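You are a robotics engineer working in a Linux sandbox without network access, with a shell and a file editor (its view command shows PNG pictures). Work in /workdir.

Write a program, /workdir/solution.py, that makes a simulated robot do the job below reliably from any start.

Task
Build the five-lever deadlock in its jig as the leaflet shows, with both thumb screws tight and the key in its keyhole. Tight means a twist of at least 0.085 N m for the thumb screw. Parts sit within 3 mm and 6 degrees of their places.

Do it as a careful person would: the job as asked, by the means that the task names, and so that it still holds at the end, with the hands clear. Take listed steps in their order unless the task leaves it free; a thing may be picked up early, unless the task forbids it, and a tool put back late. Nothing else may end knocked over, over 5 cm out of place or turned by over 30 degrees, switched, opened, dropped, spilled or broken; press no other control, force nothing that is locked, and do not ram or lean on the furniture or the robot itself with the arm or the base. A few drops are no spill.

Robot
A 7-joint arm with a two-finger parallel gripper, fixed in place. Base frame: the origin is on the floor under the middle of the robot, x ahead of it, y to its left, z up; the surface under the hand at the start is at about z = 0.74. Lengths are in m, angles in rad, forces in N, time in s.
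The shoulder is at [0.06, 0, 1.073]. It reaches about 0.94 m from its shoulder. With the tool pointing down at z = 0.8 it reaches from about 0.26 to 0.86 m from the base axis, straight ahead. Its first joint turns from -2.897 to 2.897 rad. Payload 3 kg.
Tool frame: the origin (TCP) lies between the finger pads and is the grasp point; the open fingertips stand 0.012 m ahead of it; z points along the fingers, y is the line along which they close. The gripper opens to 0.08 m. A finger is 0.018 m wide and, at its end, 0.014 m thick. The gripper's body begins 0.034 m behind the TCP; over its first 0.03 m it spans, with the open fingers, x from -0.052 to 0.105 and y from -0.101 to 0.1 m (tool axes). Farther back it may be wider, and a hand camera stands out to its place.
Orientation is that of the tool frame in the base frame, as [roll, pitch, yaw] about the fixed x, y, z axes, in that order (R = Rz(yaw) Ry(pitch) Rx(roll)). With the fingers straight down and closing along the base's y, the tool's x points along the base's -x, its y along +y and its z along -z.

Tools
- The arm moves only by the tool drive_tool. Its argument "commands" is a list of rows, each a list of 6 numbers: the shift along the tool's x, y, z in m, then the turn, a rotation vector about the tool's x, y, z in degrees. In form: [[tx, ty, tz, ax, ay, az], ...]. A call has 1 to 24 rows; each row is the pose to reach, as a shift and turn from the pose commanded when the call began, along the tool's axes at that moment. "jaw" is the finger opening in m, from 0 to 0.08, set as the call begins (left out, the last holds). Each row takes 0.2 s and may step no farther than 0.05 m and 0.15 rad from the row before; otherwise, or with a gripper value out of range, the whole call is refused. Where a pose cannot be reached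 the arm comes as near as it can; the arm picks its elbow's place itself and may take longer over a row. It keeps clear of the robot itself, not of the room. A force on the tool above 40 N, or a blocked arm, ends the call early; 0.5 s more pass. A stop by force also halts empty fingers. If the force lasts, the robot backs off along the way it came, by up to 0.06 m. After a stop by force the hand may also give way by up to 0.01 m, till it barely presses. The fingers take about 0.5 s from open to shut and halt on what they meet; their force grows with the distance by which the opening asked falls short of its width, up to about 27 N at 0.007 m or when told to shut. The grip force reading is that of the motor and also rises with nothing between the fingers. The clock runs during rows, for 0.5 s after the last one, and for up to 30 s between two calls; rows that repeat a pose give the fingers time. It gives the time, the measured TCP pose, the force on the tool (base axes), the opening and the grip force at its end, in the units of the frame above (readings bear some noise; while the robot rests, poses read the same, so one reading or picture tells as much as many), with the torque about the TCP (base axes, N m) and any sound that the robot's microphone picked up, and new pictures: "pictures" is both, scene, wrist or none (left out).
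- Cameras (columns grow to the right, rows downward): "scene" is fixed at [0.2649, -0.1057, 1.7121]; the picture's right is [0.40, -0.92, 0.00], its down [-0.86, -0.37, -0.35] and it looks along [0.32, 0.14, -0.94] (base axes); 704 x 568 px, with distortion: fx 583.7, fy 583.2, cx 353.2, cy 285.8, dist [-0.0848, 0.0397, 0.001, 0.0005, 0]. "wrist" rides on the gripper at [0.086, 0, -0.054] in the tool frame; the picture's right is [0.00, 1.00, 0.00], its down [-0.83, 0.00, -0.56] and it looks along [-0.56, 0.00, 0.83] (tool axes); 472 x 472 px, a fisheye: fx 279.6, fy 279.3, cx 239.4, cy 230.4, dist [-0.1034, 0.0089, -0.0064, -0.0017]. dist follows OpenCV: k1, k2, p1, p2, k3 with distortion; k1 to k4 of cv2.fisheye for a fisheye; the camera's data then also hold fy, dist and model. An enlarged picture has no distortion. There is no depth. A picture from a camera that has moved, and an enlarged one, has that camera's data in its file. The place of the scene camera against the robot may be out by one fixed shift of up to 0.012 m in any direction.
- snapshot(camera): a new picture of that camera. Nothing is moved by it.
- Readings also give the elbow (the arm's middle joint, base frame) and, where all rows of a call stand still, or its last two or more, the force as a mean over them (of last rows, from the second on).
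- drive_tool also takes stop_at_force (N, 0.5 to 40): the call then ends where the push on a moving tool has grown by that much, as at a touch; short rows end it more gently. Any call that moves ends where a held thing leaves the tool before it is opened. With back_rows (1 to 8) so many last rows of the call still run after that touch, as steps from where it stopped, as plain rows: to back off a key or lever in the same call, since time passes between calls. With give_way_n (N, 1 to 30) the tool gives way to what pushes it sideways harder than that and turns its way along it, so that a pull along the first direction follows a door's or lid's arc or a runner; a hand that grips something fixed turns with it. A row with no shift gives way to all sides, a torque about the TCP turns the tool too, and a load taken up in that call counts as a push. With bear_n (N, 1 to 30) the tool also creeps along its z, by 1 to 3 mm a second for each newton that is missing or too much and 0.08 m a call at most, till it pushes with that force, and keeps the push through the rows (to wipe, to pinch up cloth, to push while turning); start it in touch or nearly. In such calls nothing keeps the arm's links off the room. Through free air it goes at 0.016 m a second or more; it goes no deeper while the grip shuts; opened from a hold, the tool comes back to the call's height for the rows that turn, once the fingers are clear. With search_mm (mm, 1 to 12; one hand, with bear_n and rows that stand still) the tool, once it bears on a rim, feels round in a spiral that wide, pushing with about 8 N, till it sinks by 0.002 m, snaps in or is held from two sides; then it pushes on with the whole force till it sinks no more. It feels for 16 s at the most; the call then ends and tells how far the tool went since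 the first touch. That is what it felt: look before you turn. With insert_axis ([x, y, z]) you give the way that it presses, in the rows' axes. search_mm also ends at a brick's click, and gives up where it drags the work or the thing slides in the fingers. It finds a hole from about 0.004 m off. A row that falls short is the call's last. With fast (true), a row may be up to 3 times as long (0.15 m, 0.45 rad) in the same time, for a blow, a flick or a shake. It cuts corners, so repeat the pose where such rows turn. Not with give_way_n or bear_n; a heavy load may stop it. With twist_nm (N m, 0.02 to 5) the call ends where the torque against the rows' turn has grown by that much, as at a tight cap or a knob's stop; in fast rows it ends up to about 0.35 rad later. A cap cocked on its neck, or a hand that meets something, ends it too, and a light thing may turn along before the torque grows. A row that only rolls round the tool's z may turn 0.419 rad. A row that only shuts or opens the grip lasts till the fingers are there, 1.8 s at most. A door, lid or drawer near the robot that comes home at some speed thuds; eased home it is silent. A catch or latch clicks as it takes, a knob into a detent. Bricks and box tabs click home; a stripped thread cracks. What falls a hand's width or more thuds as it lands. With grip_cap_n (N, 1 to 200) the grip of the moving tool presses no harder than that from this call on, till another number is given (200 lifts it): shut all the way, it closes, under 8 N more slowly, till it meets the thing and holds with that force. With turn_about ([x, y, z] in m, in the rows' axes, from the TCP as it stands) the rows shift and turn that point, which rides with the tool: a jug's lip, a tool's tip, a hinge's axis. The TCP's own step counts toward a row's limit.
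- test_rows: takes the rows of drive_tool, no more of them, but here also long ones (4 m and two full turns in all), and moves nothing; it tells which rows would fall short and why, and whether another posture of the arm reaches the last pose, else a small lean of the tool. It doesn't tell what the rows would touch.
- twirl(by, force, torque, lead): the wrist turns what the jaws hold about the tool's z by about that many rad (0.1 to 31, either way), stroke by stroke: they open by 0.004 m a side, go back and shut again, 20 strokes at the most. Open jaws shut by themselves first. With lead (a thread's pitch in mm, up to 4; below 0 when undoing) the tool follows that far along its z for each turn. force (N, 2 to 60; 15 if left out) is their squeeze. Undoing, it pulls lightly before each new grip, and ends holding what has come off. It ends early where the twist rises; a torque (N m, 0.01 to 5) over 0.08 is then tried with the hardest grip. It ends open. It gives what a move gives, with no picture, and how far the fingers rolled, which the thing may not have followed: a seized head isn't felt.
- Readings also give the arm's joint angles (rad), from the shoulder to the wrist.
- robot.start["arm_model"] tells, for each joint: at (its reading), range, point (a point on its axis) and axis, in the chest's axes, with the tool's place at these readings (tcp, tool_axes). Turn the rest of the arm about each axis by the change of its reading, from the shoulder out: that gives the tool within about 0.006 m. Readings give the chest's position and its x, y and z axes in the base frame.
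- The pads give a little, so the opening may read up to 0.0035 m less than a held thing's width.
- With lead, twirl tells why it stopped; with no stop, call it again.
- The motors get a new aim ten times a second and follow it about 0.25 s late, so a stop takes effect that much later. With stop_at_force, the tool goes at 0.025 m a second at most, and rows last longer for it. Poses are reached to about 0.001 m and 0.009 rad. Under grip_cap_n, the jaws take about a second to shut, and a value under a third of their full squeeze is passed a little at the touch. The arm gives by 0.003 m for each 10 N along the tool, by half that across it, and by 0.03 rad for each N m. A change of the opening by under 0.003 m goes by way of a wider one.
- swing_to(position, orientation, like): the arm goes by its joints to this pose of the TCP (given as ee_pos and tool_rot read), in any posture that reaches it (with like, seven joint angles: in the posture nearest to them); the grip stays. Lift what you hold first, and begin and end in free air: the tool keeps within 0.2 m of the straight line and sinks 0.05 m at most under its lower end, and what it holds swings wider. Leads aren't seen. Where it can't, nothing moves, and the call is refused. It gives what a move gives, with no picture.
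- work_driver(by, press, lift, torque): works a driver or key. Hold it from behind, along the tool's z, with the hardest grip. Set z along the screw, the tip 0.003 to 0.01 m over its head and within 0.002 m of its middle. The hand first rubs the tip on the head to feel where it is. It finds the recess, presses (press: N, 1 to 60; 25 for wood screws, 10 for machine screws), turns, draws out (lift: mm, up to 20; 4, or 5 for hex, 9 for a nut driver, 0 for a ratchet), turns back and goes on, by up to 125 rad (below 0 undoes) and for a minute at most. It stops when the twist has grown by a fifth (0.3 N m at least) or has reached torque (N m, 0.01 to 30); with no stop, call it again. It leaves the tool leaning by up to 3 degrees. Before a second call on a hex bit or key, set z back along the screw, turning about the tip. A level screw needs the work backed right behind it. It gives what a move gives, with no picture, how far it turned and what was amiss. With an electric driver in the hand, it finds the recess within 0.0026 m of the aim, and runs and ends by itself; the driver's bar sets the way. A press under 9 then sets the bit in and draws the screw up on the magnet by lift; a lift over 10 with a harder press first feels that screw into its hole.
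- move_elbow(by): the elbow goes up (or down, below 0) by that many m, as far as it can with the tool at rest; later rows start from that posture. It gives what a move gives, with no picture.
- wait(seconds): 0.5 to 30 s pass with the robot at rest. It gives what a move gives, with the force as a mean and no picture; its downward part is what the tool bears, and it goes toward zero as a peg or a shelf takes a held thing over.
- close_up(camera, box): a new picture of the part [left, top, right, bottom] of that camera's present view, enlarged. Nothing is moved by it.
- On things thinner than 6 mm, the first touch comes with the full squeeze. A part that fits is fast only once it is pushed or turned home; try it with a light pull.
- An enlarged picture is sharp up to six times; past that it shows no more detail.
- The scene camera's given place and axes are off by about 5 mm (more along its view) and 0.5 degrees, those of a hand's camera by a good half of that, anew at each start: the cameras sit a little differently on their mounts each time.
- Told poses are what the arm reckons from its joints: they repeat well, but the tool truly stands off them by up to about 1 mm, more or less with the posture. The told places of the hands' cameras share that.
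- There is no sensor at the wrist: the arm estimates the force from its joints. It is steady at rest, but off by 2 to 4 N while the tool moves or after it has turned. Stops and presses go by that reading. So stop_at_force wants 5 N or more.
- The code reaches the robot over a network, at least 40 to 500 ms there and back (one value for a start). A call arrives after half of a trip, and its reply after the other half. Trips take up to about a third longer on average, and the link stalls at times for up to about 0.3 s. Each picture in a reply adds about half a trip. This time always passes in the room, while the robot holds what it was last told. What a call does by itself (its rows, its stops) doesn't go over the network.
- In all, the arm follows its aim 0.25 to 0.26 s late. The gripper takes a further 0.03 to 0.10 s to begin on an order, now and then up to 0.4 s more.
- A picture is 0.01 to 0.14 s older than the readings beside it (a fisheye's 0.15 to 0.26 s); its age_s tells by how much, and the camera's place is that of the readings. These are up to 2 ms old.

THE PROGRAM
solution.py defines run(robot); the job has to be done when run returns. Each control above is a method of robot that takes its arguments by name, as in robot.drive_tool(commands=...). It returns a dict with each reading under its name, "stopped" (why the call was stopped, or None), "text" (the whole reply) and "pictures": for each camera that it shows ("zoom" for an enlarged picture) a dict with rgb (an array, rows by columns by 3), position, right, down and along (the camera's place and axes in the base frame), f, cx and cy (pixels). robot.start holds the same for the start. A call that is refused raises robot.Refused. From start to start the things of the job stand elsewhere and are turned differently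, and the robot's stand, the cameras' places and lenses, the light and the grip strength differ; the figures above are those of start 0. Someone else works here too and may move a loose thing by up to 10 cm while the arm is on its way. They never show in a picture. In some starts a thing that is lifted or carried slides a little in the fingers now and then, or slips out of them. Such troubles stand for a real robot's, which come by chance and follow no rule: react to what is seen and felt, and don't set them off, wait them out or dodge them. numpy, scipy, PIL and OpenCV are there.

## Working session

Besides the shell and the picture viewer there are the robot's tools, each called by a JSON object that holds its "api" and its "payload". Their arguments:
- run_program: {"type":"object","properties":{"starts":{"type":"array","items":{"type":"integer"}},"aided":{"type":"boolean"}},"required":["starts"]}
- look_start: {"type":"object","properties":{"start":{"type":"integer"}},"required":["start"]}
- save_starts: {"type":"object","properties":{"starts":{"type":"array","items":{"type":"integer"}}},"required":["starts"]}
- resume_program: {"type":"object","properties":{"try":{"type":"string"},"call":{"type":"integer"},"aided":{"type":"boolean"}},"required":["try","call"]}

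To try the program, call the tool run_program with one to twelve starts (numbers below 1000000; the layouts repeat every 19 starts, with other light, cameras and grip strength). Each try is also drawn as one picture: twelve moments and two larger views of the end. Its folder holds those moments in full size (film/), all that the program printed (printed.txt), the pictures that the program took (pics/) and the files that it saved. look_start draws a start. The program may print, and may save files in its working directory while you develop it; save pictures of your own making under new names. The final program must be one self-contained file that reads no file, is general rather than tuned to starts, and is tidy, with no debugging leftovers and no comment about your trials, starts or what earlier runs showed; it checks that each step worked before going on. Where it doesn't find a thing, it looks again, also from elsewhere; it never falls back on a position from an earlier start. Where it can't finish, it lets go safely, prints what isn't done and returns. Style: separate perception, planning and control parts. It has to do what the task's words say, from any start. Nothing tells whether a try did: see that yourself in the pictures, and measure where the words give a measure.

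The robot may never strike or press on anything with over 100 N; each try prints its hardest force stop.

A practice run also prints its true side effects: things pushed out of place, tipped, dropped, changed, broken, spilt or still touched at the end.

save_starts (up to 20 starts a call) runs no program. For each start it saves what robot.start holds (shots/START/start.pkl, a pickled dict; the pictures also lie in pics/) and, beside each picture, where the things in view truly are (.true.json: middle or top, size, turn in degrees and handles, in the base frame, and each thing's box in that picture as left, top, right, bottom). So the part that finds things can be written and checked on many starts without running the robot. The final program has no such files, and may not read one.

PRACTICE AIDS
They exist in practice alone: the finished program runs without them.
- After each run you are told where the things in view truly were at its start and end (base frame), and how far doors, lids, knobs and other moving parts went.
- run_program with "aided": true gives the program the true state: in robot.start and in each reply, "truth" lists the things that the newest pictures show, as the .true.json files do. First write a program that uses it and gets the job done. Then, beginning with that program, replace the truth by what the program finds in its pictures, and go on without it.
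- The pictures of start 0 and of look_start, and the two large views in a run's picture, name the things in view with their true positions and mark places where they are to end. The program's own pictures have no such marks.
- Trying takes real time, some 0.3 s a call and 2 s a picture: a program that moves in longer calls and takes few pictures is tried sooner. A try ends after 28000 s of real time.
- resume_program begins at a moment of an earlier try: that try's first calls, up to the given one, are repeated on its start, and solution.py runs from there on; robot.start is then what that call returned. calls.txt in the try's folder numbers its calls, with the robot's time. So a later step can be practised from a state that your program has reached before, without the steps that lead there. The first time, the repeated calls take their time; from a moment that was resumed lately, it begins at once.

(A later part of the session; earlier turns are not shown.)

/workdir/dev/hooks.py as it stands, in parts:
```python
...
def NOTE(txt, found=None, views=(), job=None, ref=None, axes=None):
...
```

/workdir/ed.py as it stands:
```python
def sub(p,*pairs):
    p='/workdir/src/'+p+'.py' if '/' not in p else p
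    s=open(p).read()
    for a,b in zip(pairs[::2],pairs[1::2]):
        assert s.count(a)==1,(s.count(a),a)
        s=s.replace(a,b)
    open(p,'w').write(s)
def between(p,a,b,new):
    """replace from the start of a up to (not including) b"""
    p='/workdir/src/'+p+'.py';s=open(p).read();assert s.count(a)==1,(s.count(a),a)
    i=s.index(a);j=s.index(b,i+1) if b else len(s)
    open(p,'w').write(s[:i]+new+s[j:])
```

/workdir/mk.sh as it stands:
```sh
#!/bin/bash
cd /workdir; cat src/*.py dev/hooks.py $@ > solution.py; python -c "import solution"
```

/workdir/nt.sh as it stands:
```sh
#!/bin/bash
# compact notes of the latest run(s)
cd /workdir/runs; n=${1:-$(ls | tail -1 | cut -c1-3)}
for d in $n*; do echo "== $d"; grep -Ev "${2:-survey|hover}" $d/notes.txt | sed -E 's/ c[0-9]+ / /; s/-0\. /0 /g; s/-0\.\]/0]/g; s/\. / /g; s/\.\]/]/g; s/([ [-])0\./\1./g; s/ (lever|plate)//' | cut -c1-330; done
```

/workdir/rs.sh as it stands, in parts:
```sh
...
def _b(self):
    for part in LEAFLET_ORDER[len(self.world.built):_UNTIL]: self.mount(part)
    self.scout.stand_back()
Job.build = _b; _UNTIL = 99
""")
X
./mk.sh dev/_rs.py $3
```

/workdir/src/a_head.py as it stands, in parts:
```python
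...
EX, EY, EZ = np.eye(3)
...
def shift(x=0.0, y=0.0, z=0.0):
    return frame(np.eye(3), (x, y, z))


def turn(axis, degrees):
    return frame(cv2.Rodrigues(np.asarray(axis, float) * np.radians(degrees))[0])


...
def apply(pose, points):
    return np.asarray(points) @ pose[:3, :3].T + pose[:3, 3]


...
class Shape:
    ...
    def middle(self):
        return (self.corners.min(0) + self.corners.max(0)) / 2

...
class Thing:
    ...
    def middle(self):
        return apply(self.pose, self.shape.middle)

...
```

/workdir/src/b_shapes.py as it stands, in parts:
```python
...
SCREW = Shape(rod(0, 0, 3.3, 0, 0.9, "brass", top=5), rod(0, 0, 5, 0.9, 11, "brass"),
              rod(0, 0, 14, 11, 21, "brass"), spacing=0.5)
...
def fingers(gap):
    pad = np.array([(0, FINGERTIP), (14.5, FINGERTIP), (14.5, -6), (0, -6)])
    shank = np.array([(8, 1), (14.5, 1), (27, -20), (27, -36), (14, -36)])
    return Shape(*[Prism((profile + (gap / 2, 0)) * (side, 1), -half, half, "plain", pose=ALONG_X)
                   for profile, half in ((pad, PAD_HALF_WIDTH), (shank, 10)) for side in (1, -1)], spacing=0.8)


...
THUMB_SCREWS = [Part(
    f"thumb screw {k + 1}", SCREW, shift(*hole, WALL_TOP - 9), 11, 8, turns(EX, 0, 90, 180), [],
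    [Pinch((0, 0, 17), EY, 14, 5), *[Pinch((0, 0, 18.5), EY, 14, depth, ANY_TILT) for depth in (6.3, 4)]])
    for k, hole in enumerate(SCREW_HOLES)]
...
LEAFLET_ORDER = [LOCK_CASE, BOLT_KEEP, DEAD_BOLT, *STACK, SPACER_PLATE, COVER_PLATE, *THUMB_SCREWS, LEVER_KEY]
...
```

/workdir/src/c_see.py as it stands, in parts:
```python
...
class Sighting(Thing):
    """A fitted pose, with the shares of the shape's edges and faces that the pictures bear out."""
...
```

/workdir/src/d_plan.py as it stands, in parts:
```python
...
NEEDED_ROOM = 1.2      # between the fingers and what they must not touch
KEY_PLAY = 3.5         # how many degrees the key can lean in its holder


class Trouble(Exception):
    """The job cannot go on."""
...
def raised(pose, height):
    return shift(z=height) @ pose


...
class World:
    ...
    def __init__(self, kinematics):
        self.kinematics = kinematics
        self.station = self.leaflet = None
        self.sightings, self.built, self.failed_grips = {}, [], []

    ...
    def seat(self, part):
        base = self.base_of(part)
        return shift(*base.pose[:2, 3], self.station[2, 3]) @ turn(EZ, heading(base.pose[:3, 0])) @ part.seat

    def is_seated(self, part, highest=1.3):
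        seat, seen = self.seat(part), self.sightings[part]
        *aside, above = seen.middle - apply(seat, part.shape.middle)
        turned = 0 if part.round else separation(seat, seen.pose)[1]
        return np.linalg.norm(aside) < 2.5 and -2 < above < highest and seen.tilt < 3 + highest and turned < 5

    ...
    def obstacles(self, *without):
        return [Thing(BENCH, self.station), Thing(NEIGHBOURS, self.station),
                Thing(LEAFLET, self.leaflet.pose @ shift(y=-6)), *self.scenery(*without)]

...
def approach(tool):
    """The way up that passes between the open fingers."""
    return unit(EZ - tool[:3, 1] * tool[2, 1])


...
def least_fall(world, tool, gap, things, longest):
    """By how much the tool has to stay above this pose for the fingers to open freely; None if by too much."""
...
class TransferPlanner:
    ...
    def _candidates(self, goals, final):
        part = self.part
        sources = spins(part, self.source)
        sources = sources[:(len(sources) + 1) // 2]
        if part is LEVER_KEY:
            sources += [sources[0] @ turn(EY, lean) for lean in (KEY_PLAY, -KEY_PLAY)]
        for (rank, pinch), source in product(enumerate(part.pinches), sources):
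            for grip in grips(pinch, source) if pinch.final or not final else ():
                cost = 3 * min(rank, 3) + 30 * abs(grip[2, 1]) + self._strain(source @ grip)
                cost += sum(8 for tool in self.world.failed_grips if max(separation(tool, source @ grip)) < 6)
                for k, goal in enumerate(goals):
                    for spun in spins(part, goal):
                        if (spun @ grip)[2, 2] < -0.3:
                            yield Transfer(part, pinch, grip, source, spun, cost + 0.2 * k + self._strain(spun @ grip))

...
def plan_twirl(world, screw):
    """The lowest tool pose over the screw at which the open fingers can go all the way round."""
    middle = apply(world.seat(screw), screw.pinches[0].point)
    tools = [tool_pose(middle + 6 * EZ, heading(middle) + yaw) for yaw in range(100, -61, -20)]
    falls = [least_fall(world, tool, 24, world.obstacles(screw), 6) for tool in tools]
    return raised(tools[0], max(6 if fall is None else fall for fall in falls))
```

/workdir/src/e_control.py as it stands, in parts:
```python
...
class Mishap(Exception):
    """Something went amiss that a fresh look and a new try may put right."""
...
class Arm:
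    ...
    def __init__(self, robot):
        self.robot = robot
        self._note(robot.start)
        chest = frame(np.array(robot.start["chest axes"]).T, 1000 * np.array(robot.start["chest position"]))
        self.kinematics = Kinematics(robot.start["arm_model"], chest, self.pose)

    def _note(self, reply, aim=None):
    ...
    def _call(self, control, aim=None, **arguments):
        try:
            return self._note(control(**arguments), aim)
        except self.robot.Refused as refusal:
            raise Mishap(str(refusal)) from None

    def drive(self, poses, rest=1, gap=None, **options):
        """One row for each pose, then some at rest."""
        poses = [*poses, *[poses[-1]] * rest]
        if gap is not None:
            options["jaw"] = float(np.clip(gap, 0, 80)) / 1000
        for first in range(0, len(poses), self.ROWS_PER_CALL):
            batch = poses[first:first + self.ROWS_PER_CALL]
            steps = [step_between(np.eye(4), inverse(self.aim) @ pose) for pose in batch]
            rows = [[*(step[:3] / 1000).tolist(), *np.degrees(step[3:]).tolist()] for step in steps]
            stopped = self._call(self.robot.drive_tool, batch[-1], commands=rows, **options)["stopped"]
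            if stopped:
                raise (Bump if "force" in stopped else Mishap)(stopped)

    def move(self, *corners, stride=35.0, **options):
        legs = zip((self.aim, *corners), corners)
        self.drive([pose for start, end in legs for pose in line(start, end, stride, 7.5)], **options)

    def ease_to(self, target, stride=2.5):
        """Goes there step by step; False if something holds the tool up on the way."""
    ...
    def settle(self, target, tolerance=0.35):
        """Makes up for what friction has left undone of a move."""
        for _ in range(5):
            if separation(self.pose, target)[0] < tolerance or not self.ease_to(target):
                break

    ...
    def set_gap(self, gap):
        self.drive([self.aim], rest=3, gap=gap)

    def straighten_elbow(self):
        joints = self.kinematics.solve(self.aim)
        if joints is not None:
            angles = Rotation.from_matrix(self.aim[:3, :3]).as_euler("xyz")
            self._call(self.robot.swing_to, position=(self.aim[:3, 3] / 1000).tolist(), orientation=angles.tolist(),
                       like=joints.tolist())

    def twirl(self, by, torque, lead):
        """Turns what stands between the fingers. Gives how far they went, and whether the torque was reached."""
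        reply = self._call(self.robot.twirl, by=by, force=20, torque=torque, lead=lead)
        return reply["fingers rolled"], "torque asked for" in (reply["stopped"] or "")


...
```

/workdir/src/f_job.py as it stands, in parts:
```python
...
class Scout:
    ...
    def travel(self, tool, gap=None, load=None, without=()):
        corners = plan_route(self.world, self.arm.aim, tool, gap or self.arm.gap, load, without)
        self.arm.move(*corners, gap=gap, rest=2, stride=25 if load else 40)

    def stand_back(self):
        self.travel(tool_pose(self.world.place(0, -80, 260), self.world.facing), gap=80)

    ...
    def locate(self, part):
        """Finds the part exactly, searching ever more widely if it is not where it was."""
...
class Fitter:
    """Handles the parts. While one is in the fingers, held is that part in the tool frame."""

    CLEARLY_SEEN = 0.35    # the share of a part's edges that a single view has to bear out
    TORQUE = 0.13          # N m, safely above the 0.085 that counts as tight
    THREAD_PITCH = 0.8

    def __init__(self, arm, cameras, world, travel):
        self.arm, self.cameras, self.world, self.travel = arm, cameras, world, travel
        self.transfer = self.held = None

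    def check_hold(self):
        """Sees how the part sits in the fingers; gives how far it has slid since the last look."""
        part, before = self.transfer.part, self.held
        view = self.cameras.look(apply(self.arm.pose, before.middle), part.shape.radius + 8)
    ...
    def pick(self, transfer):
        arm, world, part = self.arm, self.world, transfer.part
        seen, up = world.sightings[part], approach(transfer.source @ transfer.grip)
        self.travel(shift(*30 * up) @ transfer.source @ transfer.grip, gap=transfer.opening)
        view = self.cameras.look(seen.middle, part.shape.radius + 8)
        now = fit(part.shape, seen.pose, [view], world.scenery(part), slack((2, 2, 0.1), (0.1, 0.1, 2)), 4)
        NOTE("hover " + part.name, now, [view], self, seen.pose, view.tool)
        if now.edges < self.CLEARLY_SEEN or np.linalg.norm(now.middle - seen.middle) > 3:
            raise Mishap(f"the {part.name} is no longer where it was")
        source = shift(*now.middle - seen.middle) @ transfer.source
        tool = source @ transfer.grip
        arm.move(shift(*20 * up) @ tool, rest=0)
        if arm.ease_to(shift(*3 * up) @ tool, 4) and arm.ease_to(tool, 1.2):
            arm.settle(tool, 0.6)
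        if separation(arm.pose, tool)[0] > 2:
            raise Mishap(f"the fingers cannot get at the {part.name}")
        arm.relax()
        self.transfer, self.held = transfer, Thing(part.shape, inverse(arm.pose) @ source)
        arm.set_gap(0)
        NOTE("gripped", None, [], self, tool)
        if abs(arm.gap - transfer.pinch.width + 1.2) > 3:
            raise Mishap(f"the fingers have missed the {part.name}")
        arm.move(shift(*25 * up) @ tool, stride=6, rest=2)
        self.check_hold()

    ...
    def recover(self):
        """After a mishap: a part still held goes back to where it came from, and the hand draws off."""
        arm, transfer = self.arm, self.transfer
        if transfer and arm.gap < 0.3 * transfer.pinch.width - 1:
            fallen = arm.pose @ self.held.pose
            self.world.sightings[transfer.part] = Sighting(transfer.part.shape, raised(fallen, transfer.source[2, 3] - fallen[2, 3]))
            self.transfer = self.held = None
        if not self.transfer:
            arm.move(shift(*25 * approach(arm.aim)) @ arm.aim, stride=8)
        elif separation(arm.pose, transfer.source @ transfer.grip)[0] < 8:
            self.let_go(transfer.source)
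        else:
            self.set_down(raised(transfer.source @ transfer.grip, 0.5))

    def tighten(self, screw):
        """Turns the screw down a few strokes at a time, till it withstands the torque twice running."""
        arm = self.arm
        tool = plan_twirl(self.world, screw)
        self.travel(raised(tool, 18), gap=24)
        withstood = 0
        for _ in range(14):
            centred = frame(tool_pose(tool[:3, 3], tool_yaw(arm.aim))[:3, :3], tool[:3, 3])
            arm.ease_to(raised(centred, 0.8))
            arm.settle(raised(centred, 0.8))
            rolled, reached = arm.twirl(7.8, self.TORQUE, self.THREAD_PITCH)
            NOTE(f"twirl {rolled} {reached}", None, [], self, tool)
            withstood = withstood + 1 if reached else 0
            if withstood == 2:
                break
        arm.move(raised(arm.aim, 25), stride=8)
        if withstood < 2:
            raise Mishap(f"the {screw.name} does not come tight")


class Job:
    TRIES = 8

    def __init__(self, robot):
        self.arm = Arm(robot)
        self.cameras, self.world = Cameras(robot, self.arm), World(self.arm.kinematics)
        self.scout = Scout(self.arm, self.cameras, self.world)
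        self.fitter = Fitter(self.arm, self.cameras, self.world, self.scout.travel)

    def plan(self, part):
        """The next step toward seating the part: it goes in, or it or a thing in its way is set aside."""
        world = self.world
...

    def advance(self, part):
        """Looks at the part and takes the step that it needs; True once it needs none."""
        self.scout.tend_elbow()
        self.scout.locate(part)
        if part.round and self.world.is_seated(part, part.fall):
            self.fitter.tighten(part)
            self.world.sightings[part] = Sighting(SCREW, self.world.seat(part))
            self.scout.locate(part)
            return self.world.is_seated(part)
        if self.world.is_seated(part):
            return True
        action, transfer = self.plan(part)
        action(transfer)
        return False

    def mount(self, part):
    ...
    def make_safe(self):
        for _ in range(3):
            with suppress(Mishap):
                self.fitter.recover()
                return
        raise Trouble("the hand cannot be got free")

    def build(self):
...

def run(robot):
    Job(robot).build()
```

```bash
cd /workdir && python - <<'X'
from ed import *
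sub('e_control', '''    def straighten_elbow(self):''', '''    def roll(self, tool, start, end):
        """Rolls round the z axis of this pose, from one angle to another."""
        self.drive([tool @ turn(EZ, d) for d in np.linspace(start, end, int(abs(end - start) / 16) + 2)], rest=2)

    def straighten_elbow(self):''',
'''        """Turns what stands between the fingers. Gives how far they went, and whether the torque was reached."""
        reply = self._call(self.robot.twirl, by=by, force=20, torque=torque, lead=lead)
        return reply["fingers rolled"], "torque asked for" in (reply["stopped"] or "")''',
'''        """Turns what stands between the fingers. Gives how many turns they made, and whether the torque was met."""
        reply = self._call(self.robot.twirl, by=2 * np.pi * most_turns, force=20, torque=torque, lead=lead)
        return reply["fingers rolled"] / (2 * np.pi), "torque asked for" in (reply["stopped"] or "")''',
'def twirl(self, by, torque, lead)', 'def twirl(self, most_turns, torque, lead)')
between('f_job', '    def tighten(self, screw):', 'class Job:', '''
class Screwer:
    """Turns a thumb screw that stands in its hole."""

    PITCH = 0.8
    TORQUE = 0.12    # N m, safely above the 0.085 that counts as tight
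    RUN_UP = 1.1     # the wrist feels the seat only if the screw comes to it running freely, so it starts that high

    def __init__(self, arm, world, travel):
        self.arm, self.world, self.travel = arm, world, travel

    def take_stand(self, screw):
        tool = plan_twirl(self.world, screw)
        self.travel(raised(tool, 18), gap=SCREW_GAP)
        if not self.arm.ease_to(tool):
            raise Mishap(f"the fingers cannot get at the {screw.name}")
        return tool

    def strokes(self, tool, descent):
        """Turns the screw under the tool as far as takes it down by descent, or up if that is below zero."""
        arm, degrees = self.arm, 360 * abs(descent) / self.PITCH
        count = int(degrees / STROKE) + 1
        for _ in range(count):
            arm.settle(tool, 0.5)
            for start, end in ((0, degrees / count), (degrees / count, 0)):
                driving = (end > start) == (descent > 0)
                if driving:
                    arm.set_gap(0)
                arm.roll(tool, start, end)
                if driving:
                    arm.set_gap(SCREW_GAP)

    def run_up(self, screw):
        """Brings the screw to the height from which it is tightened."""
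        tool = self.take_stand(screw)
        self.strokes(tool, self.world.height(screw) - self.RUN_UP)
        self.arm.move(raised(tool, 25), stride=8, rest=0)

    def tighten(self, screw):
        """True if the torque was felt. Should it have been a false stop, the last strokes go the rest of the way."""
        arm, tool = self.arm, self.take_stand(screw)
        arm.settle(tool)
        turns, felt = arm.twirl(3, self.TORQUE, self.PITCH)
        NOTE(f"twirl h{self.world.height(screw):.2f} {turns * self.PITCH:.2f} {felt}", None, [], self, tool)
        arm.move(raised(arm.aim, 12), raised(tool, 12), gap=SCREW_GAP, stride=6)
        if arm.ease_to(tool):
            self.strokes(tool, max(self.world.height(screw) - turns * self.PITCH, 0) + 0.3)
        arm.move(raised(tool, 25), stride=8, rest=0)
        return felt


''')
sub('f_job', '''    TORQUE = 0.13          # N m, safely above the 0.085 that counts as tight
    THREAD_PITCH = 0.8
''', '',
'''        self.fitter = Fitter(self.arm, self.cameras, self.world, self.scout.travel)
''', '''        self.fitter = Fitter(self.arm, self.cameras, self.world, self.scout.travel)
        self.screwer = Screwer(self.arm, self.world, self.scout.travel)
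        self.torque_felt = {screw: [] for screw in THUMB_SCREWS}
''',
'''        if part.round and self.world.is_seated(part, part.fall):
            self.fitter.tighten(part)
            self.world.sightings[part] = Sighting(SCREW, self.world.seat(part))
            self.scout.locate(part)
            return self.world.is_seated(part)
''', '''        if part.round and self.world.is_seated(part, part.fall):
            return self.advance_screw(part)
''',
'''    def advance(self, part):''', '''    def advance_screw(self, screw):
        """The same for a screw that stands in its hole."""
        world, felt = self.world, self.torque_felt[screw]
        height = world.height(screw)
        if felt and height < 0.7 and (felt[-1] or len(felt) >= 3):
            return True
        if abs(height - Screwer.RUN_UP) > 0.55:
            self.screwer.run_up(screw)
            world.sightings[screw] = Sighting(SCREW, raised(world.seat(screw), Screwer.RUN_UP))
        else:
            felt.append(self.screwer.tighten(screw))
            world.sightings[screw] = Sighting(SCREW, world.seat(screw))
        return False

    def advance(self, part):''',
'TRIES = 8', 'TRIES = 14',
'''        tool = source @ transfer.grip
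        arm.move(shift(*20 * up) @ tool, rest=0)
''', '''        tool = source @ transfer.grip
        world.tried_grips.append(tool)
        arm.move(shift(*20 * up) @ tool, rest=0)
''',
'''        if not self.transfer:
            arm.move(shift(*25 * approach(arm.aim)) @ arm.aim, stride=8)
''', '''        if not self.transfer:
            arm.set_gap(max(arm.gap, SCREW_GAP))
            arm.move(shift(*25 * approach(arm.aim)) @ arm.aim, stride=8)
''',
'''def run(robot):
    Job(robot).build()''', '''def run(robot):
    job = Job(robot)
    try:
        job.build()
    except (Trouble, Mishap) as reason:
        job.give_up(reason)
    job.report()''',
'''            self.mount(part)
        self.scout.stand_back()
''', '''            self.mount(part)
        self.scout.stand_back()

    def give_up(self, reason):
        print(f"Stopped: {reason}.")
        if self.world.station is not None:
            with suppress(Trouble, Mishap):
                self.make_safe()
                self.scout.stand_back()

    def report(self):
        missing = [part.name for part in LEAFLET_ORDER if part not in self.world.built]
        print(f"Not fitted: {', '.join(missing)}." if missing else "The lock is built.")
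        for screw, felt in self.torque_felt.items():
            if screw in self.world.built and not felt[-1]:
                print(f"The {screw.name} is down and turned as hard as the fingers can, but its torque was not felt.")
''')
sub('d_plan', 'self.sightings, self.built, self.failed_grips =', 'self.sightings, self.built, self.tried_grips =',
'self.world.failed_grips', 'self.world.tried_grips',
'''    def is_seated(self, part, highest=1.3):''', '''    def height(self, part):
        """How far above its seat the part was seen."""
        return self.sightings[part].middle[2] - apply(self.seat(part), part.shape.middle)[2]

    def is_seated(self, part, highest=1.3):''',
'''KEY_PLAY = 3.5         # how many degrees the key can lean in its holder
''', '''KEY_PLAY = 3.5         # how many degrees the key can lean in its holder
SCREW_GAP = 24.0       # the opening with which the fingers go round a screw's head
STROKE = 160.0         # how many degrees they turn it at a time
''',
'for yaw in range(100, -61, -20)]', 'for yaw in np.linspace(100, 100 - STROKE, 9)]',
'least_fall(world, tool, 24, world.obstacles(screw), 6)', 'least_fall(world, tool, SCREW_GAP, world.obstacles(screw), 6)')
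X
./mk.sh; cat dev/plan_t.py; python dev/plan_t.py 2 8 16
```

```text
from core import *
G=pickle.load(open('gt.pkl','rb'));C=pickle.load(open('cal.pkl','rb'))
if not os.path.exists('leaf.pkl'):
    pickle.dump([find_leaflet(V['survey'],J).pose for i in range(19) for D,J,V in [views_of(i)]],open('leaf.pkl','wb'))
LF=pickle.load(open('leaf.pkl','rb'))
from types import SimpleNamespace as NS
def world_of(i):
    arm=Arm(NS(start=pickle.load(open(f'../shots/{i}/start.pkl','rb'))))
    w=World(arm.kinematics);w.station=C[i][0];w.leaflet=Thing(LEAFLET,LF[i]);left=list(LEAFLET_ORDER)
    for n,p in G[i]:
        part=next((q for q in left if q.shape is SH[n]),None)
        if part: left.remove(part);w.sightings[part]=Sighting(part.shape,p)
    return w
if __name__=='__main__':
  for i in map(int,sys.argv[1:] or range(19)):
    w=world_of(i);out=[];t=time.time()
    def d(tr): return f"{tr.part.name[:3]}{tr.part.name[-1]} p{tr.part.pinches.index(tr.pinch)} c{tr.cost:.0f} o{tr.opening-tr.pinch.width:.0f} f{tr.fall:.1f} t{angle((tr.source@tr.grip)[:3,2],-EZ):.0f}/{angle((tr.goal@tr.grip)[:3,2],-EZ):.0f}"
    def go(tr):
        plan_route(w,tr.source@tr.grip,tr.goal@tr.grip,tr.pinch.width,Thing(tr.part.shape,inverse(tr.grip)),[tr.part])
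        w.sightings[tr.part]=Sighting(tr.part.shape,tr.goal)
    for part in LEAFLET_ORDER:
        for k in range(5):
            tr=plan_insertion(w,part,w.sightings[part].pose)
            if tr and not tr.blockers:
                go(tr);w.built.append(part)
                if len(sys.argv)==2 or tr.cost>16: out.append(d(tr))
                break
            for _ in range(3):
                q=tr.blockers[0] if tr else part
                tr=plan_parking(w,q,q is part)
                if not tr or not tr.blockers: break
            if not tr or tr.blockers: out.append('FAIL '+q.name);w.sightings[q]=Sighting(q.shape,w.station@shift(0,-200,-10));w.sightings[part]=Sighting(part.shape,w.seat(part));w.built.append(part);break
            out.append('PARK '+d(tr));go(tr)
            if w.sightings[q].tilt>100:
                s=w.sightings[q];w.sightings[q]=Sighting(s.shape,shift(*s.middle[:2],747)@swing(s.pose[:3,2],unit(s.pose[:3,2]*[1,1,0]))@frame(s.pose[:3,:3])@shift(*-s.shape.middle))
    print(i,*out,f'{time.time()-t:.0f}s',sep=' | ',flush=True)Traceback (most recent call last):
  File "/workdir/dev/plan_t.py", line 2, in <module>
    G=pickle.load(open('gt.pkl','rb'));C=pickle.load(open('cal.pkl','rb'))
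                  ~~~~^^^^^^^^^^^^^^^
FileNotFoundError: [Errno 2] No such file or directory: 'gt.pkl'
```

```bash
cd /workdir && python - <<'X'
from ed import *
sub('f_job', '''            arm.set_gap(max(arm.gap, SCREW_GAP))
''', '''            if arm.shut:
                arm.set_gap(arm.gap + 6)
''')
sub('e_control', '''        self.robot = robot
        self._note(robot.start)''', '''        self.robot, self.shut = robot, False
        self._note(robot.start)''',
'''            options["jaw"] = float(np.clip(gap, 0, 80)) / 1000
''', '''            options["jaw"], self.shut = float(np.clip(gap, 0, 80)) / 1000, gap == 0
''')
X
./mk.sh; cd dev; python plan_t.py 2 8 16
```

```text
2 | PARK deat p8 c15 o14 f0.0 t31/30 | PARK cove p13 c20 o9 f9.7 t8/8 | 32s
8 | PARK thu1 p1 c9 o14 f0.7 t10/10 | PARK deat p8 c13 o14 f0.0 t23/20 | PARK spae p5 c15 o14 f1.7 t21/20 | PARK cove p13 c19 o14 f5.7 t25/25 | thu1 p2 c20 o14 f7.6 t45/45 | 56s
16 | PARK thu2 p0 c0 o14 f0.0 t1/0 | FAIL thumb screw 1 | 88s
```

{"api": "run_program", "payload": {"starts": [0,1,4]}}

```text
start 0: the program ran to its end; ended at 2184 s after 1083 calls; force stops 0; side effects: none; picture: runs/019_start0/film.png
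truly, at the start (base frame, m): lock case middle [0.44, 0.089, 0.753], turned 95.0 degrees; bolt keep middle [0.531, 0.212, 0.758], turned 61.0 degrees; dead bolt middle [0.731, 0.043, 0.749], turned 2.0 degrees; red lever middle [0.626, -0.147, 0.759], turned -89.0 degrees; white lever middle [0.565, -0.063, 0.759], turned -86.0 degrees; blue lever middle [0.69, -0.149, 0.759], turned -90.0 degrees; black lever middle [0.566, -0.149, 0.759], turned -90.0 degrees; green lever middle [0.628, -0.061, 0.759], turned -82.0 degrees; spacer plate middle [0.688, -0.073, 0.759], turned -90.0 degrees; cover plate middle [0.698, 0.257, 0.759], turned -85.0 degrees; lever key middle [0.736, -0.157, 0.784], turned -90.0 degrees; thumb screw middle [0.536, 0.125, 0.75], turned -53.0 degrees; thumb screw middle [0.57, 0.003, 0.761], turned 55.0 degrees; locking bar middle [0.576, 0.443, 0.76], turned -90.0 degrees
truly, at the end (base frame, m): lock case middle [0.605, 0.081, 0.763], turned -90.0 degrees; bolt keep middle [0.605, 0.015, 0.76], turned -89.0 degrees; dead bolt middle [0.611, 0.065, 0.761], turned -90.0 degrees; cover plate middle [0.605, 0.081, 0.772], turned -90.0 degrees; lever key middle [0.587, 0.081, 0.787], turned -91.0 degrees; thumb screw middle [0.627, 0.122, 0.772], turned -90.0 degrees; thumb screw middle [0.584, 0.04, 0.772], turned 66.0 degrees; rivet middle [0.576, 0.395, 0.765], turned -90.0 degrees; rivet middle [0.624, 0.395, 0.765], turned -90.0 degrees; deadlock leaflet middle [0.911, -0.008, 0.873], turned -90.0 degrees; face cap middle [0.496, -0.264, 0.753], turned -90.0 degrees; detent ring middle [0.426, -0.252, 0.752], turned -90.0 degrees; locking bar middle [0.576, 0.443, 0.76], turned -90.0 degrees
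The lock is built.
sim 2183 s, cpu 121 s, 1083 calls

start 1: the program ran to its end; ended at 750 s after 503 calls; force stops 0; side effects: none; picture: runs/019_start1/film.png
truly, at the start (base frame, m): lock case middle [0.139, 0.525, 0.753], turned 161.0 degrees; bolt keep middle [0.448, 0.635, 0.75], turned 96.0 degrees; dead bolt middle [0.27, 0.532, 0.749], turned 105.0 degrees; red lever middle [0.514, 0.445, 0.759], turned -45.0 degrees; white lever middle [0.417, 0.454, 0.759], turned -46.0 degrees; blue lever middle [0.558, 0.489, 0.759], turned -45.0 degrees; black lever middle [0.462, 0.396, 0.758], turned -45.0 degrees; green lever middle [0.46, 0.499, 0.759], turned -45.0 degrees; spacer plate middle [0.49, 0.53, 0.754], turned -46.0 degrees; cover plate middle [0.277, 0.795, 0.759], turned -45.0 degrees; lever key middle [0.596, 0.516, 0.784], turned -45.0 degrees; thumb screw middle [0.382, 0.379, 0.75], turned -51.0 degrees; thumb screw middle [0.666, 0.599, 0.75], turned 24.0 degrees; contact rotor middle [0.484, 0.19, 0.757], turned -45.0 degrees; detent ring middle [0.444, 0.229, 0.752], turned -45.0 degrees; switch base middle [0.521, 0.142, 0.76], turned -33.0 degrees
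truly, at the end (base frame, m): lock case middle [0.335, 0.592, 0.763], turned -44.0 degrees; bolt keep middle [0.383, 0.545, 0.76], turned -45.0 degrees; dead bolt middle [0.351, 0.585, 0.761], turned -44.0 degrees; white lever middle [0.337, 0.601, 0.759], turned -45.0 degrees; black lever middle [0.337, 0.602, 0.764], turned -45.0 degrees; green lever middle [0.337, 0.602, 0.766], turned -45.0 degrees; spacer plate middle [0.272, 0.458, 0.741], turned -45.0 degrees; cover plate middle [0.277, 0.795, 0.759], turned -45.0 degrees; lever key middle [0.596, 0.516, 0.784], turned -45.0 degrees; thumb screw middle [0.382, 0.379, 0.75], turned -51.0 degrees; thumb screw middle [0.666, 0.599, 0.75], turned 24.0 degrees; rivet middle [0.092, 0.793, 0.765], turned -45.0 degrees; rivet middle [0.126, 0.827, 0.765], turned -45.0 degrees; deadlock leaflet middle [0.503, 0.849, 0.873], turned -46.0 degrees; face cap middle [0.502, 0.27, 0.753], turned -45.0 degrees; detent ring middle [0.444, 0.229, 0.752], turned -45.0 degrees
Stopped: the hand cannot get at the spacer plate.
Not fitted: spacer plate, cover plate, thumb screw 1, thumb screw 2, key.
sim 750 s, cpu 118 s, 503 calls

start 4: the program ran to its end; ended at 357 s after 215 calls; force stops 0; side effects: none; picture: runs/019_start4/film.png
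truly, at the start (base frame, m): lock case middle [0.259, 0.492, 0.753], turned 6.0 degrees; bolt keep middle [0.13, 0.559, 0.75], turned 157.0 degrees; dead bolt middle [0.242, 0.625, 0.757], turned -126.0 degrees; red lever middle [0.506, 0.439, 0.758], turned -45.0 degrees; white lever middle [0.416, 0.455, 0.759], turned -45.0 degrees; blue lever middle [0.558, 0.489, 0.759], turned -45.0 degrees; black lever middle [0.47, 0.401, 0.759], turned -45.0 degrees; green lever middle [0.46, 0.503, 0.759], turned -48.0 degrees; spacer plate middle [0.508, 0.542, 0.759], turned -46.0 degrees; cover plate middle [0.277, 0.795, 0.759], turned -45.0 degrees; lever key middle [0.596, 0.516, 0.784], turned -45.0 degrees; thumb screw middle [0.454, 0.603, 0.75], turned 136.0 degrees; thumb screw middle [0.609, 0.569, 0.75], turned -132.0 degrees; rivet middle [0.092, 0.793, 0.765], turned -45.0 degrees; rivet middle [0.126, 0.827, 0.765], turned -45.0 degrees; locking bar middle [0.058, 0.827, 0.76], turned -45.0 degrees
truly, at the end (base frame, m): lock case middle [0.335, 0.593, 0.763], turned -45.0 degrees; bolt keep middle [0.383, 0.546, 0.76], turned -45.0 degrees; dead bolt middle [0.35, 0.586, 0.761], turned -45.0 degrees; red lever middle [0.477, 0.429, 0.749], turned -8.0 degrees; white lever middle [0.416, 0.455, 0.759], turned -45.0 degrees; blue lever middle [0.558, 0.489, 0.759], turned -45.0 degrees; black lever middle [0.47, 0.401, 0.759], turned -45.0 degrees; green lever middle [0.461, 0.481, 0.757], turned -19.0 degrees; spacer plate middle [0.508, 0.542, 0.759], turned -46.0 degrees; cover plate middle [0.277, 0.795, 0.759], turned -45.0 degrees; lever key middle [0.596, 0.516, 0.784], turned -45.0 degrees; thumb screw middle [0.454, 0.603, 0.75], turned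 136.0 degrees; thumb screw middle [0.609, 0.569, 0.75], turned -132.0 degrees; rivet middle [0.092, 0.793, 0.765], turned -45.0 degrees; deadlock leaflet middle [0.482, 0.835, 0.873], turned -48.0 degrees; rivet middle [0.126, 0.827, 0.765], turned -45.0 degrees
Stopped: the hand cannot get at the red lever.
Not fitted: red lever, white lever, blue lever, black lever, green lever, spacer plate, cover plate, thumb screw 1, thumb screw 2, key.
sim 357 s, cpu 84 s, 215 calls
```

```bash
cd /workdir; ./nt.sh 019_start0 "survey|hover|in hand|gripped|above|inspect|base"; ./nt.sh 019_start1 "survey|hover|above|base" | tail -22;  ./nt.sh 019_start4 "above|base" | tail -32
```

```text
== 019_start0
1 jig e0.72 f0.89 [.6 1.5 .3] y-.0 t0.0
2 offset [-.7 -.3 .2] z 750.3
17 PLAN lock case to [0 0 0] p0 cost3 o14 f0.0 t0/0 y-85/90
20 STOPPED drive_tool stopped in row 7: the held thing left the tool; the commanded pose is F[.9, .4, -6.2]
21 MISHAP stopped in row 7: the held thing left the tool; the commanded pose is now the measured one
23 PLAN lock case to [0 0 0] p0 cost3 o14 f0.0 t0/0 y95/-90
30 down .0 False err[-.2 -.3 .7][0 -.1 -.1] F[.2 1.3 -6] gap 59.8
33 seat lock case e0.64 f0.99 d[-.4 -.4 0][.1 .1 -.2]
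36 PLAN thumb screw 2 to [50 -100 -10] p0 cost0 o14 f0.0 t1/0 y19/31
41 PLAN bolt keep to [67 0 0] p0 cost3 o14 f0.0 t0/0 y61/-90
48 down .0 False err[.3 0 .2][0 -.1 -.2] F[-1.4 -.6 -3.6] gap 59.7
51 seat bolt keep e0.69 f0.91 d[-.5 .3 -.1][0 0 -.4]
53 PLAN dead bolt to [16 6 2] p0 cost9 o14 f12.4 t5/5 y1/-90
59 MISHAP the dead bolt sits too awkwardly in the fingers
61 PLAN dead bolt to [16 6 2] p0 cost9 o14 f9.9 t5/5 y2/-90
68 down 11.0 True err[.4 -.8 18.1][-.1 -.2 .2] F[-.4 -.7 -1.8] gap 19.6
73 down 11.3 False err[.2 .4 11.2][.1 -.1 .1] F[-1.5 -.4 -5.2] gap 19.6
76 seat dead bolt e0.59 f0.95 d[.7 .3 -.3][.4 .2 .5]
78 PLAN red to [-26 6 6] p0 cost10 o14 f18.4 t20/20 y91/90
85 down 19.0 False err[0 -.3 19][0 -.2 .1] F[2.4 -1.4 .5] gap 22.9
88 seat red e0.77 f0.97 d[.6 -.7 .2][1.1 0 -.2]
90 PLAN white to [-26 6 8] p0 cost8 o14 f16.1 t1/0 y94/90
97 down 16.6 False err[0 0 17.1][.1 -.2 -.1] F[1.5 -2.8 1.5] gap 23.1
100 seat white e0.78 f0.96 d[0 -.5 .3][1 .3 .5]
102 PLAN blue to [-26 6 10] p0 cost12 o5 f13.7 t24/24 y90/90
109 down 13.9 False err[-.1 -.2 13.9][0 .1 -.3] F[2.6 -1.3 3.9] gap 22.9
112 seat blue e0.77 f0.95 d[.4 -.6 .3][1 .2 -.2]
114 PLAN black to [-26 6 13] p0 cost7 o14 f11.3 t1/0 y90/90
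121 down 11.1 False err[.3 .2 11.1][0 .1 .1] F[1.9 -3.3 2.7] gap 23.1
124 seat black e0.72 f0.93 d[.6 -.3 .1][1.4 0 -.3]
126 PLAN green to [-26 6 15] p0 cost6 o14 f8.9 t1/0 y98/90
133 down 8.8 False err[-.2 .3 9.3][0 .1 .2] F[4.3 -.9 2.9] gap 23.1
136 seat green e0.83 f0.98 d[.4 0 -.2][1 0 -.2]
138 PLAN spacer to [-26 6 18] p0 cost6 o14 f6.4 t4/4 y90/90
145 down 6.3 False err[.4 .1 6.7][.2 .1 -.2] F[.3 -1.3 2.5] gap 22.9
148 seat spacer e0.71 f0.98 d[.5 -.8 -.4][1.7 -.4 0]
150 PLAN cover to [0 0 21] p0 cost2 o14 f0.0 t0/0 y95/90
157 down .0 False err[.5 .3 1.3][0 -.1 0] F[3.2 -3.1 6.8] gap 59.2
160 seat cover e0.78 f0.98 d[.4 -.5 .5][.1 -.1 -.4]
162 around thumb screw 1 e0.58 f0.85 [9 -144.4 -5.6] y-146.0 t88.8
164 PLAN thumb screw 1 to [11 -160 -3] p1 cost9 o14 f0.7 t0/0 y34/90
169 PLAN thumb screw 1 to [-41 22 12] p2 cost20 o14 f7.6 t45/45 y90/29
175 MISHAP the thumb screw 1 sits too awkwardly in the fingers
177 PLAN thumb screw 1 to [-41 22 12] p2 cost28 o14 f7.6 t45/45 y90/29
184 down 3.3 False err[.2 .2 3.9][.1 .1 -.1] F[0 -2.6 4.7] gap 12.6
188 twirl h0.98 2.40 False err[-.9 .4 .1][1.3 .1 178.9] F[-2.3 .4 -3.7] gap 21.9
191 twirl h1.21 2.40 False err[-.5 .5 -.6][1 .3 179.1] F[-1.5 -.4 -4.2] gap 21.9
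194 twirl h1.32 2.17 True err[.1 .6 -.7][.1 .4 -74.9] F[.6 -1 .6] gap 21.6
196 seat thumb screw 1 e0.66 f0.92 d[-.1 .6 -1.3][-.7 .8 87.4]
198 PLAN thumb screw 2 to [41 -22 12] p0 cost5 o14 f1.0 t2/0 y18/29
205 down .4 True err[.2 .5 4.7][.3 0 0] F[.9 -.3 6.8] gap 13.0
209 twirl h0.96 2.32 True err[.8 .5 -1.6][.1 .3 -88.8] F[.6 -1.5 -1.6] gap 22.1
211 seat thumb screw 2 e0.68 f0.92 d[.6 .2 -.9][-1.3 .4 -1.5]
213 PLAN key to [0 -18 0] p0 cost1 o14 f0.0 t3/0 y0/-1
220 down .0 False err[.1 .2 .3][-.1 .1 0] F[-.3 -1 1.9] gap 3.7
223 seat key e0.67 f0.95 d[.2 -.7 -.5][-.2 .3 .1]
122 in hand green e0.87 f0.98 d[.1 0 -.1][-.2 .1 0]
125 down 8.5 False err[0 -.2 8.8][-.2 -.2 -.1] F[2.8 .8 -3] gap 23.0
126 in hand green e0.88 f0.97 d[0 0 0][-.1 0 -.1]
127 inspect green e0.74 f0.97 [-25.8 5.7 14.6] y0.4 t1.2
128 seat green e0.74 f0.97 d[-.5 -.1 -.5][1 -.6 .1]
129 inspect spacer e0.88 f0.99 [133.3 65.3 3.3] y-1.0 t23.3
130 PLAN spacer to [29 -120 -10] p5 cost13 o14 f1.5 t18/5 y-1/-0
132 STOPPED drive_tool stopped in row 3: the held thing left the tool; the commanded pose is F[1.1, -.7, -2.5]
133 MISHAP stopped in row 3: the held thing left the tool; the commanded pose is now the measured one
134 inspect spacer e0.72 f0.96 [127.7 61.7 -1.8] y-1.4 t0.8
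135 PLAN spacer to [29 -120 -10] p5 cost15 o14 f1.7 t11/10 y-1/-0
137 gripped err[.2 .2 0][-.2 .1 0] F[.7 .3 -2.2] gap 56.2
138 in hand spacer e0.61 f0.80 d[-1.5 .3 .2][-.7 .5 .9]
139 inspect spacer e0.69 f0.91 [28.6 -117.2 -10] y-2.7 t1.0
140 PLAN spacer to [4 -140 -10] p7 cost15 o5 f1.7 t1/0 y87/90
142 gripped err[-.1 -.1 .5][-.1 0 -.3] F[2.2 .3 -3.2] gap 23.0
143 in hand spacer e0.62 f0.91 d[.2 .4 -.9][-.4 -.4 -.3]
144 inspect spacer e0.69 f0.93 [3.9 -141.2 -10.1] y0.5 t1.0
145 PLAN spacer to [29 -140 -10] p7 cost15 o9 f1.7 t1/0 y90/90
147 gripped err[.1 -.5 .4][.1 .1 -.1] F[.3 -1.9 .5] gap 23.0
148 in hand spacer e0.63 f0.91 d[.5 .4 -.6][-.7 0 -.3]
149 inspect spacer e0.68 f0.95 [29.7 -140.2 -10.2] y0.4 t1.0
32 in hand bolt keep e0.70 f0.79 d[-.2 0 -.1][-.1 0 .2]
33 in hand bolt keep e0.74 f0.94 d[.2 0 -.1][0 0 -.2]
36 down .0 False err[-.1 .3 .5][.1 0 -.2] F[.4 -1.7 1.4] gap 59.6
37 in hand bolt keep e0.77 f0.96 d[.1 0 0][-.1 0 -.1]
38 inspect bolt keep e0.68 f0.81 [66.6 .1 .1] y-.1 t0.3
39 seat bolt keep e0.68 f0.81 d[-.4 .1 .2][.2 .2 -.1]
40 inspect dead bolt e0.61 f1.00 [-89.6 -42.2 -2.3] y-81.3 t0.4
41 PLAN dead bolt to [15 6 2] p0 cost8 o14 f10.1 t10/10 y9/90
42 hover dead bolt e0.67 f0.99 d[-.6 .1 -.1][0 -.1 .1]
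43 gripped err[-.2 .2 -.2][-.1 -.1 0] F[.1 1.7 -.3] gap 19.6
44 in hand dead bolt e0.67 f0.99 d[1.4 -.1 -1][-.3 .6 -.1]
45 in hand dead bolt e0.67 f0.99 d[.1 .1 -.1][.1 .1 0]
48 down 11.9 False err[.2 0 12.4][.1 -.3 -.1] F[.4 1.6 -2.9] gap 19.6
49 in hand dead bolt e0.60 f0.95 d[1.3 0 -.3][-.4 -.3 -.3]
50 inspect dead bolt e0.61 f0.97 [14.6 5.9 2.9] y0.1 t0.9
51 seat dead bolt e0.61 f0.97 d[-.6 -.3 .4][.9 .1 -.2]
52 inspect red e0.79 f0.99 [208.4 10.3 5.5] y-.1 t37.8
53 PLAN red to [179 -162 -10] p5 cost14 o14 f2.0 t28/10 y-0/-0
54 hover red e0.86 f1.00 d[1 -.4 -.5][0 -.1 -.1]
55 gripped err[.1 -.4 .1][.1 0 .1] F[2.2 .3 1.4] gap .0
56 MISHAP the fingers have missed the red
57 inspect red e0.85 f0.99 [195.2 4.4 3.7] y-.0 t25.0
58 PLAN red to [179 -162 -10] p5 cost13 o14 f0.0 t30/5 y-0/-0
59 hover red e0.71 f0.98 d[1.4 -.5 -.8][-.5 -.1 -1]
60 gripped err[.3 .2 .1][.1 .2 0] F[.9 .7 -1.7] gap .0
61 MISHAP the fingers have missed the red
62 inspect red e0.85 f0.98 [195.6 4.1 3.7] y0.0 t24.4
63 PLAN red to [179 -162 -10] p5 cost14 o14 f1.4 t19/5 y-0/-0
64 hover red e0.75 f0.99 d[1 -.4 -.4][-.1 -.1 -.2]
65 gripped err[.6 1.8 4][.2 -.4 -.4] F[.8 .9 10.9] gap .0
66 MISHAP the fingers have missed the red
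67 inspect red e0.84 f0.98 [200.3 -31.1 -1.7] y37.2 t0.4
```

```bash
cd /workdir; ls -la --time-style=full-iso solution.py; for d in runs/01[4-9]*; do echo $d $(ls -l --time-style=+%T $d | awk '{print $6}' | sort | sed -n '2p;$p') $(tail -1 $d/calls.txt | cut -c1-80); done; ls runs/019_start0 | grep -v '^n[0-9]' | tr '\n' ' '; ls runs/019_start0/pics | wc -l; du -sh runs; df -h /workdir | tail -1
```

```text
-rw-r--r-- 1 agent agent 96297 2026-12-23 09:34:57.413656457 +0000 solution.py
runs/014_start22 00:00:00 05:12:38 486 1179.0 s drive_tool
runs/015_start22 00:00:00 05:18:14 210 293.6 s drive_tool
runs/015_start3 00:00:00 05:16:42 73 108.5 s drive_tool
runs/015_start4 00:00:00 05:16:44 76 103.9 s drive_tool
runs/015_start6 00:00:00 05:16:45 76 115.7 s drive_tool
runs/016_start22 00:00:00 08:54:39 1526 4821.2 s drive_tool
runs/017_start22 00:00:00 09:04:52 400 625.6 s close_up
runs/018_start22 00:00:00 09:33:10 814 1409.6 s drive_tool
runs/019_start0 00:00:00 10:35:20 1083 2183.4 s drive_tool
runs/019_start1 00:00:00 09:48:27 503 750.3 s drive_tool
runs/019_start4 00:00:00 09:43:34 215 356.8 s drive_tool
calls.txt film film.png log.pkl notes.txt pics printed.txt s00_32.pkl s01_92.pkl s02_161.pkl s03_249.pkl s04_290.pkl s05_324.pkl s06_367.pkl s07_406.pkl s08_445.pkl s09_485.pkl s10_525.pkl s11_896.pkl s12_1032.pkl solution.py w016.pkl w022.pkl w034.pkl w040.pkl w052.pkl w060.pkl w077.pkl w089.pkl w101.pkl w113.pkl w125.pkl w137.pkl w149.pkl w163.pkl w168.pkl w176.pkl w197.pkl w212.pkl 374
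2.4G	runs
/dev/vda        252G  4.4G   77G   6% /
```

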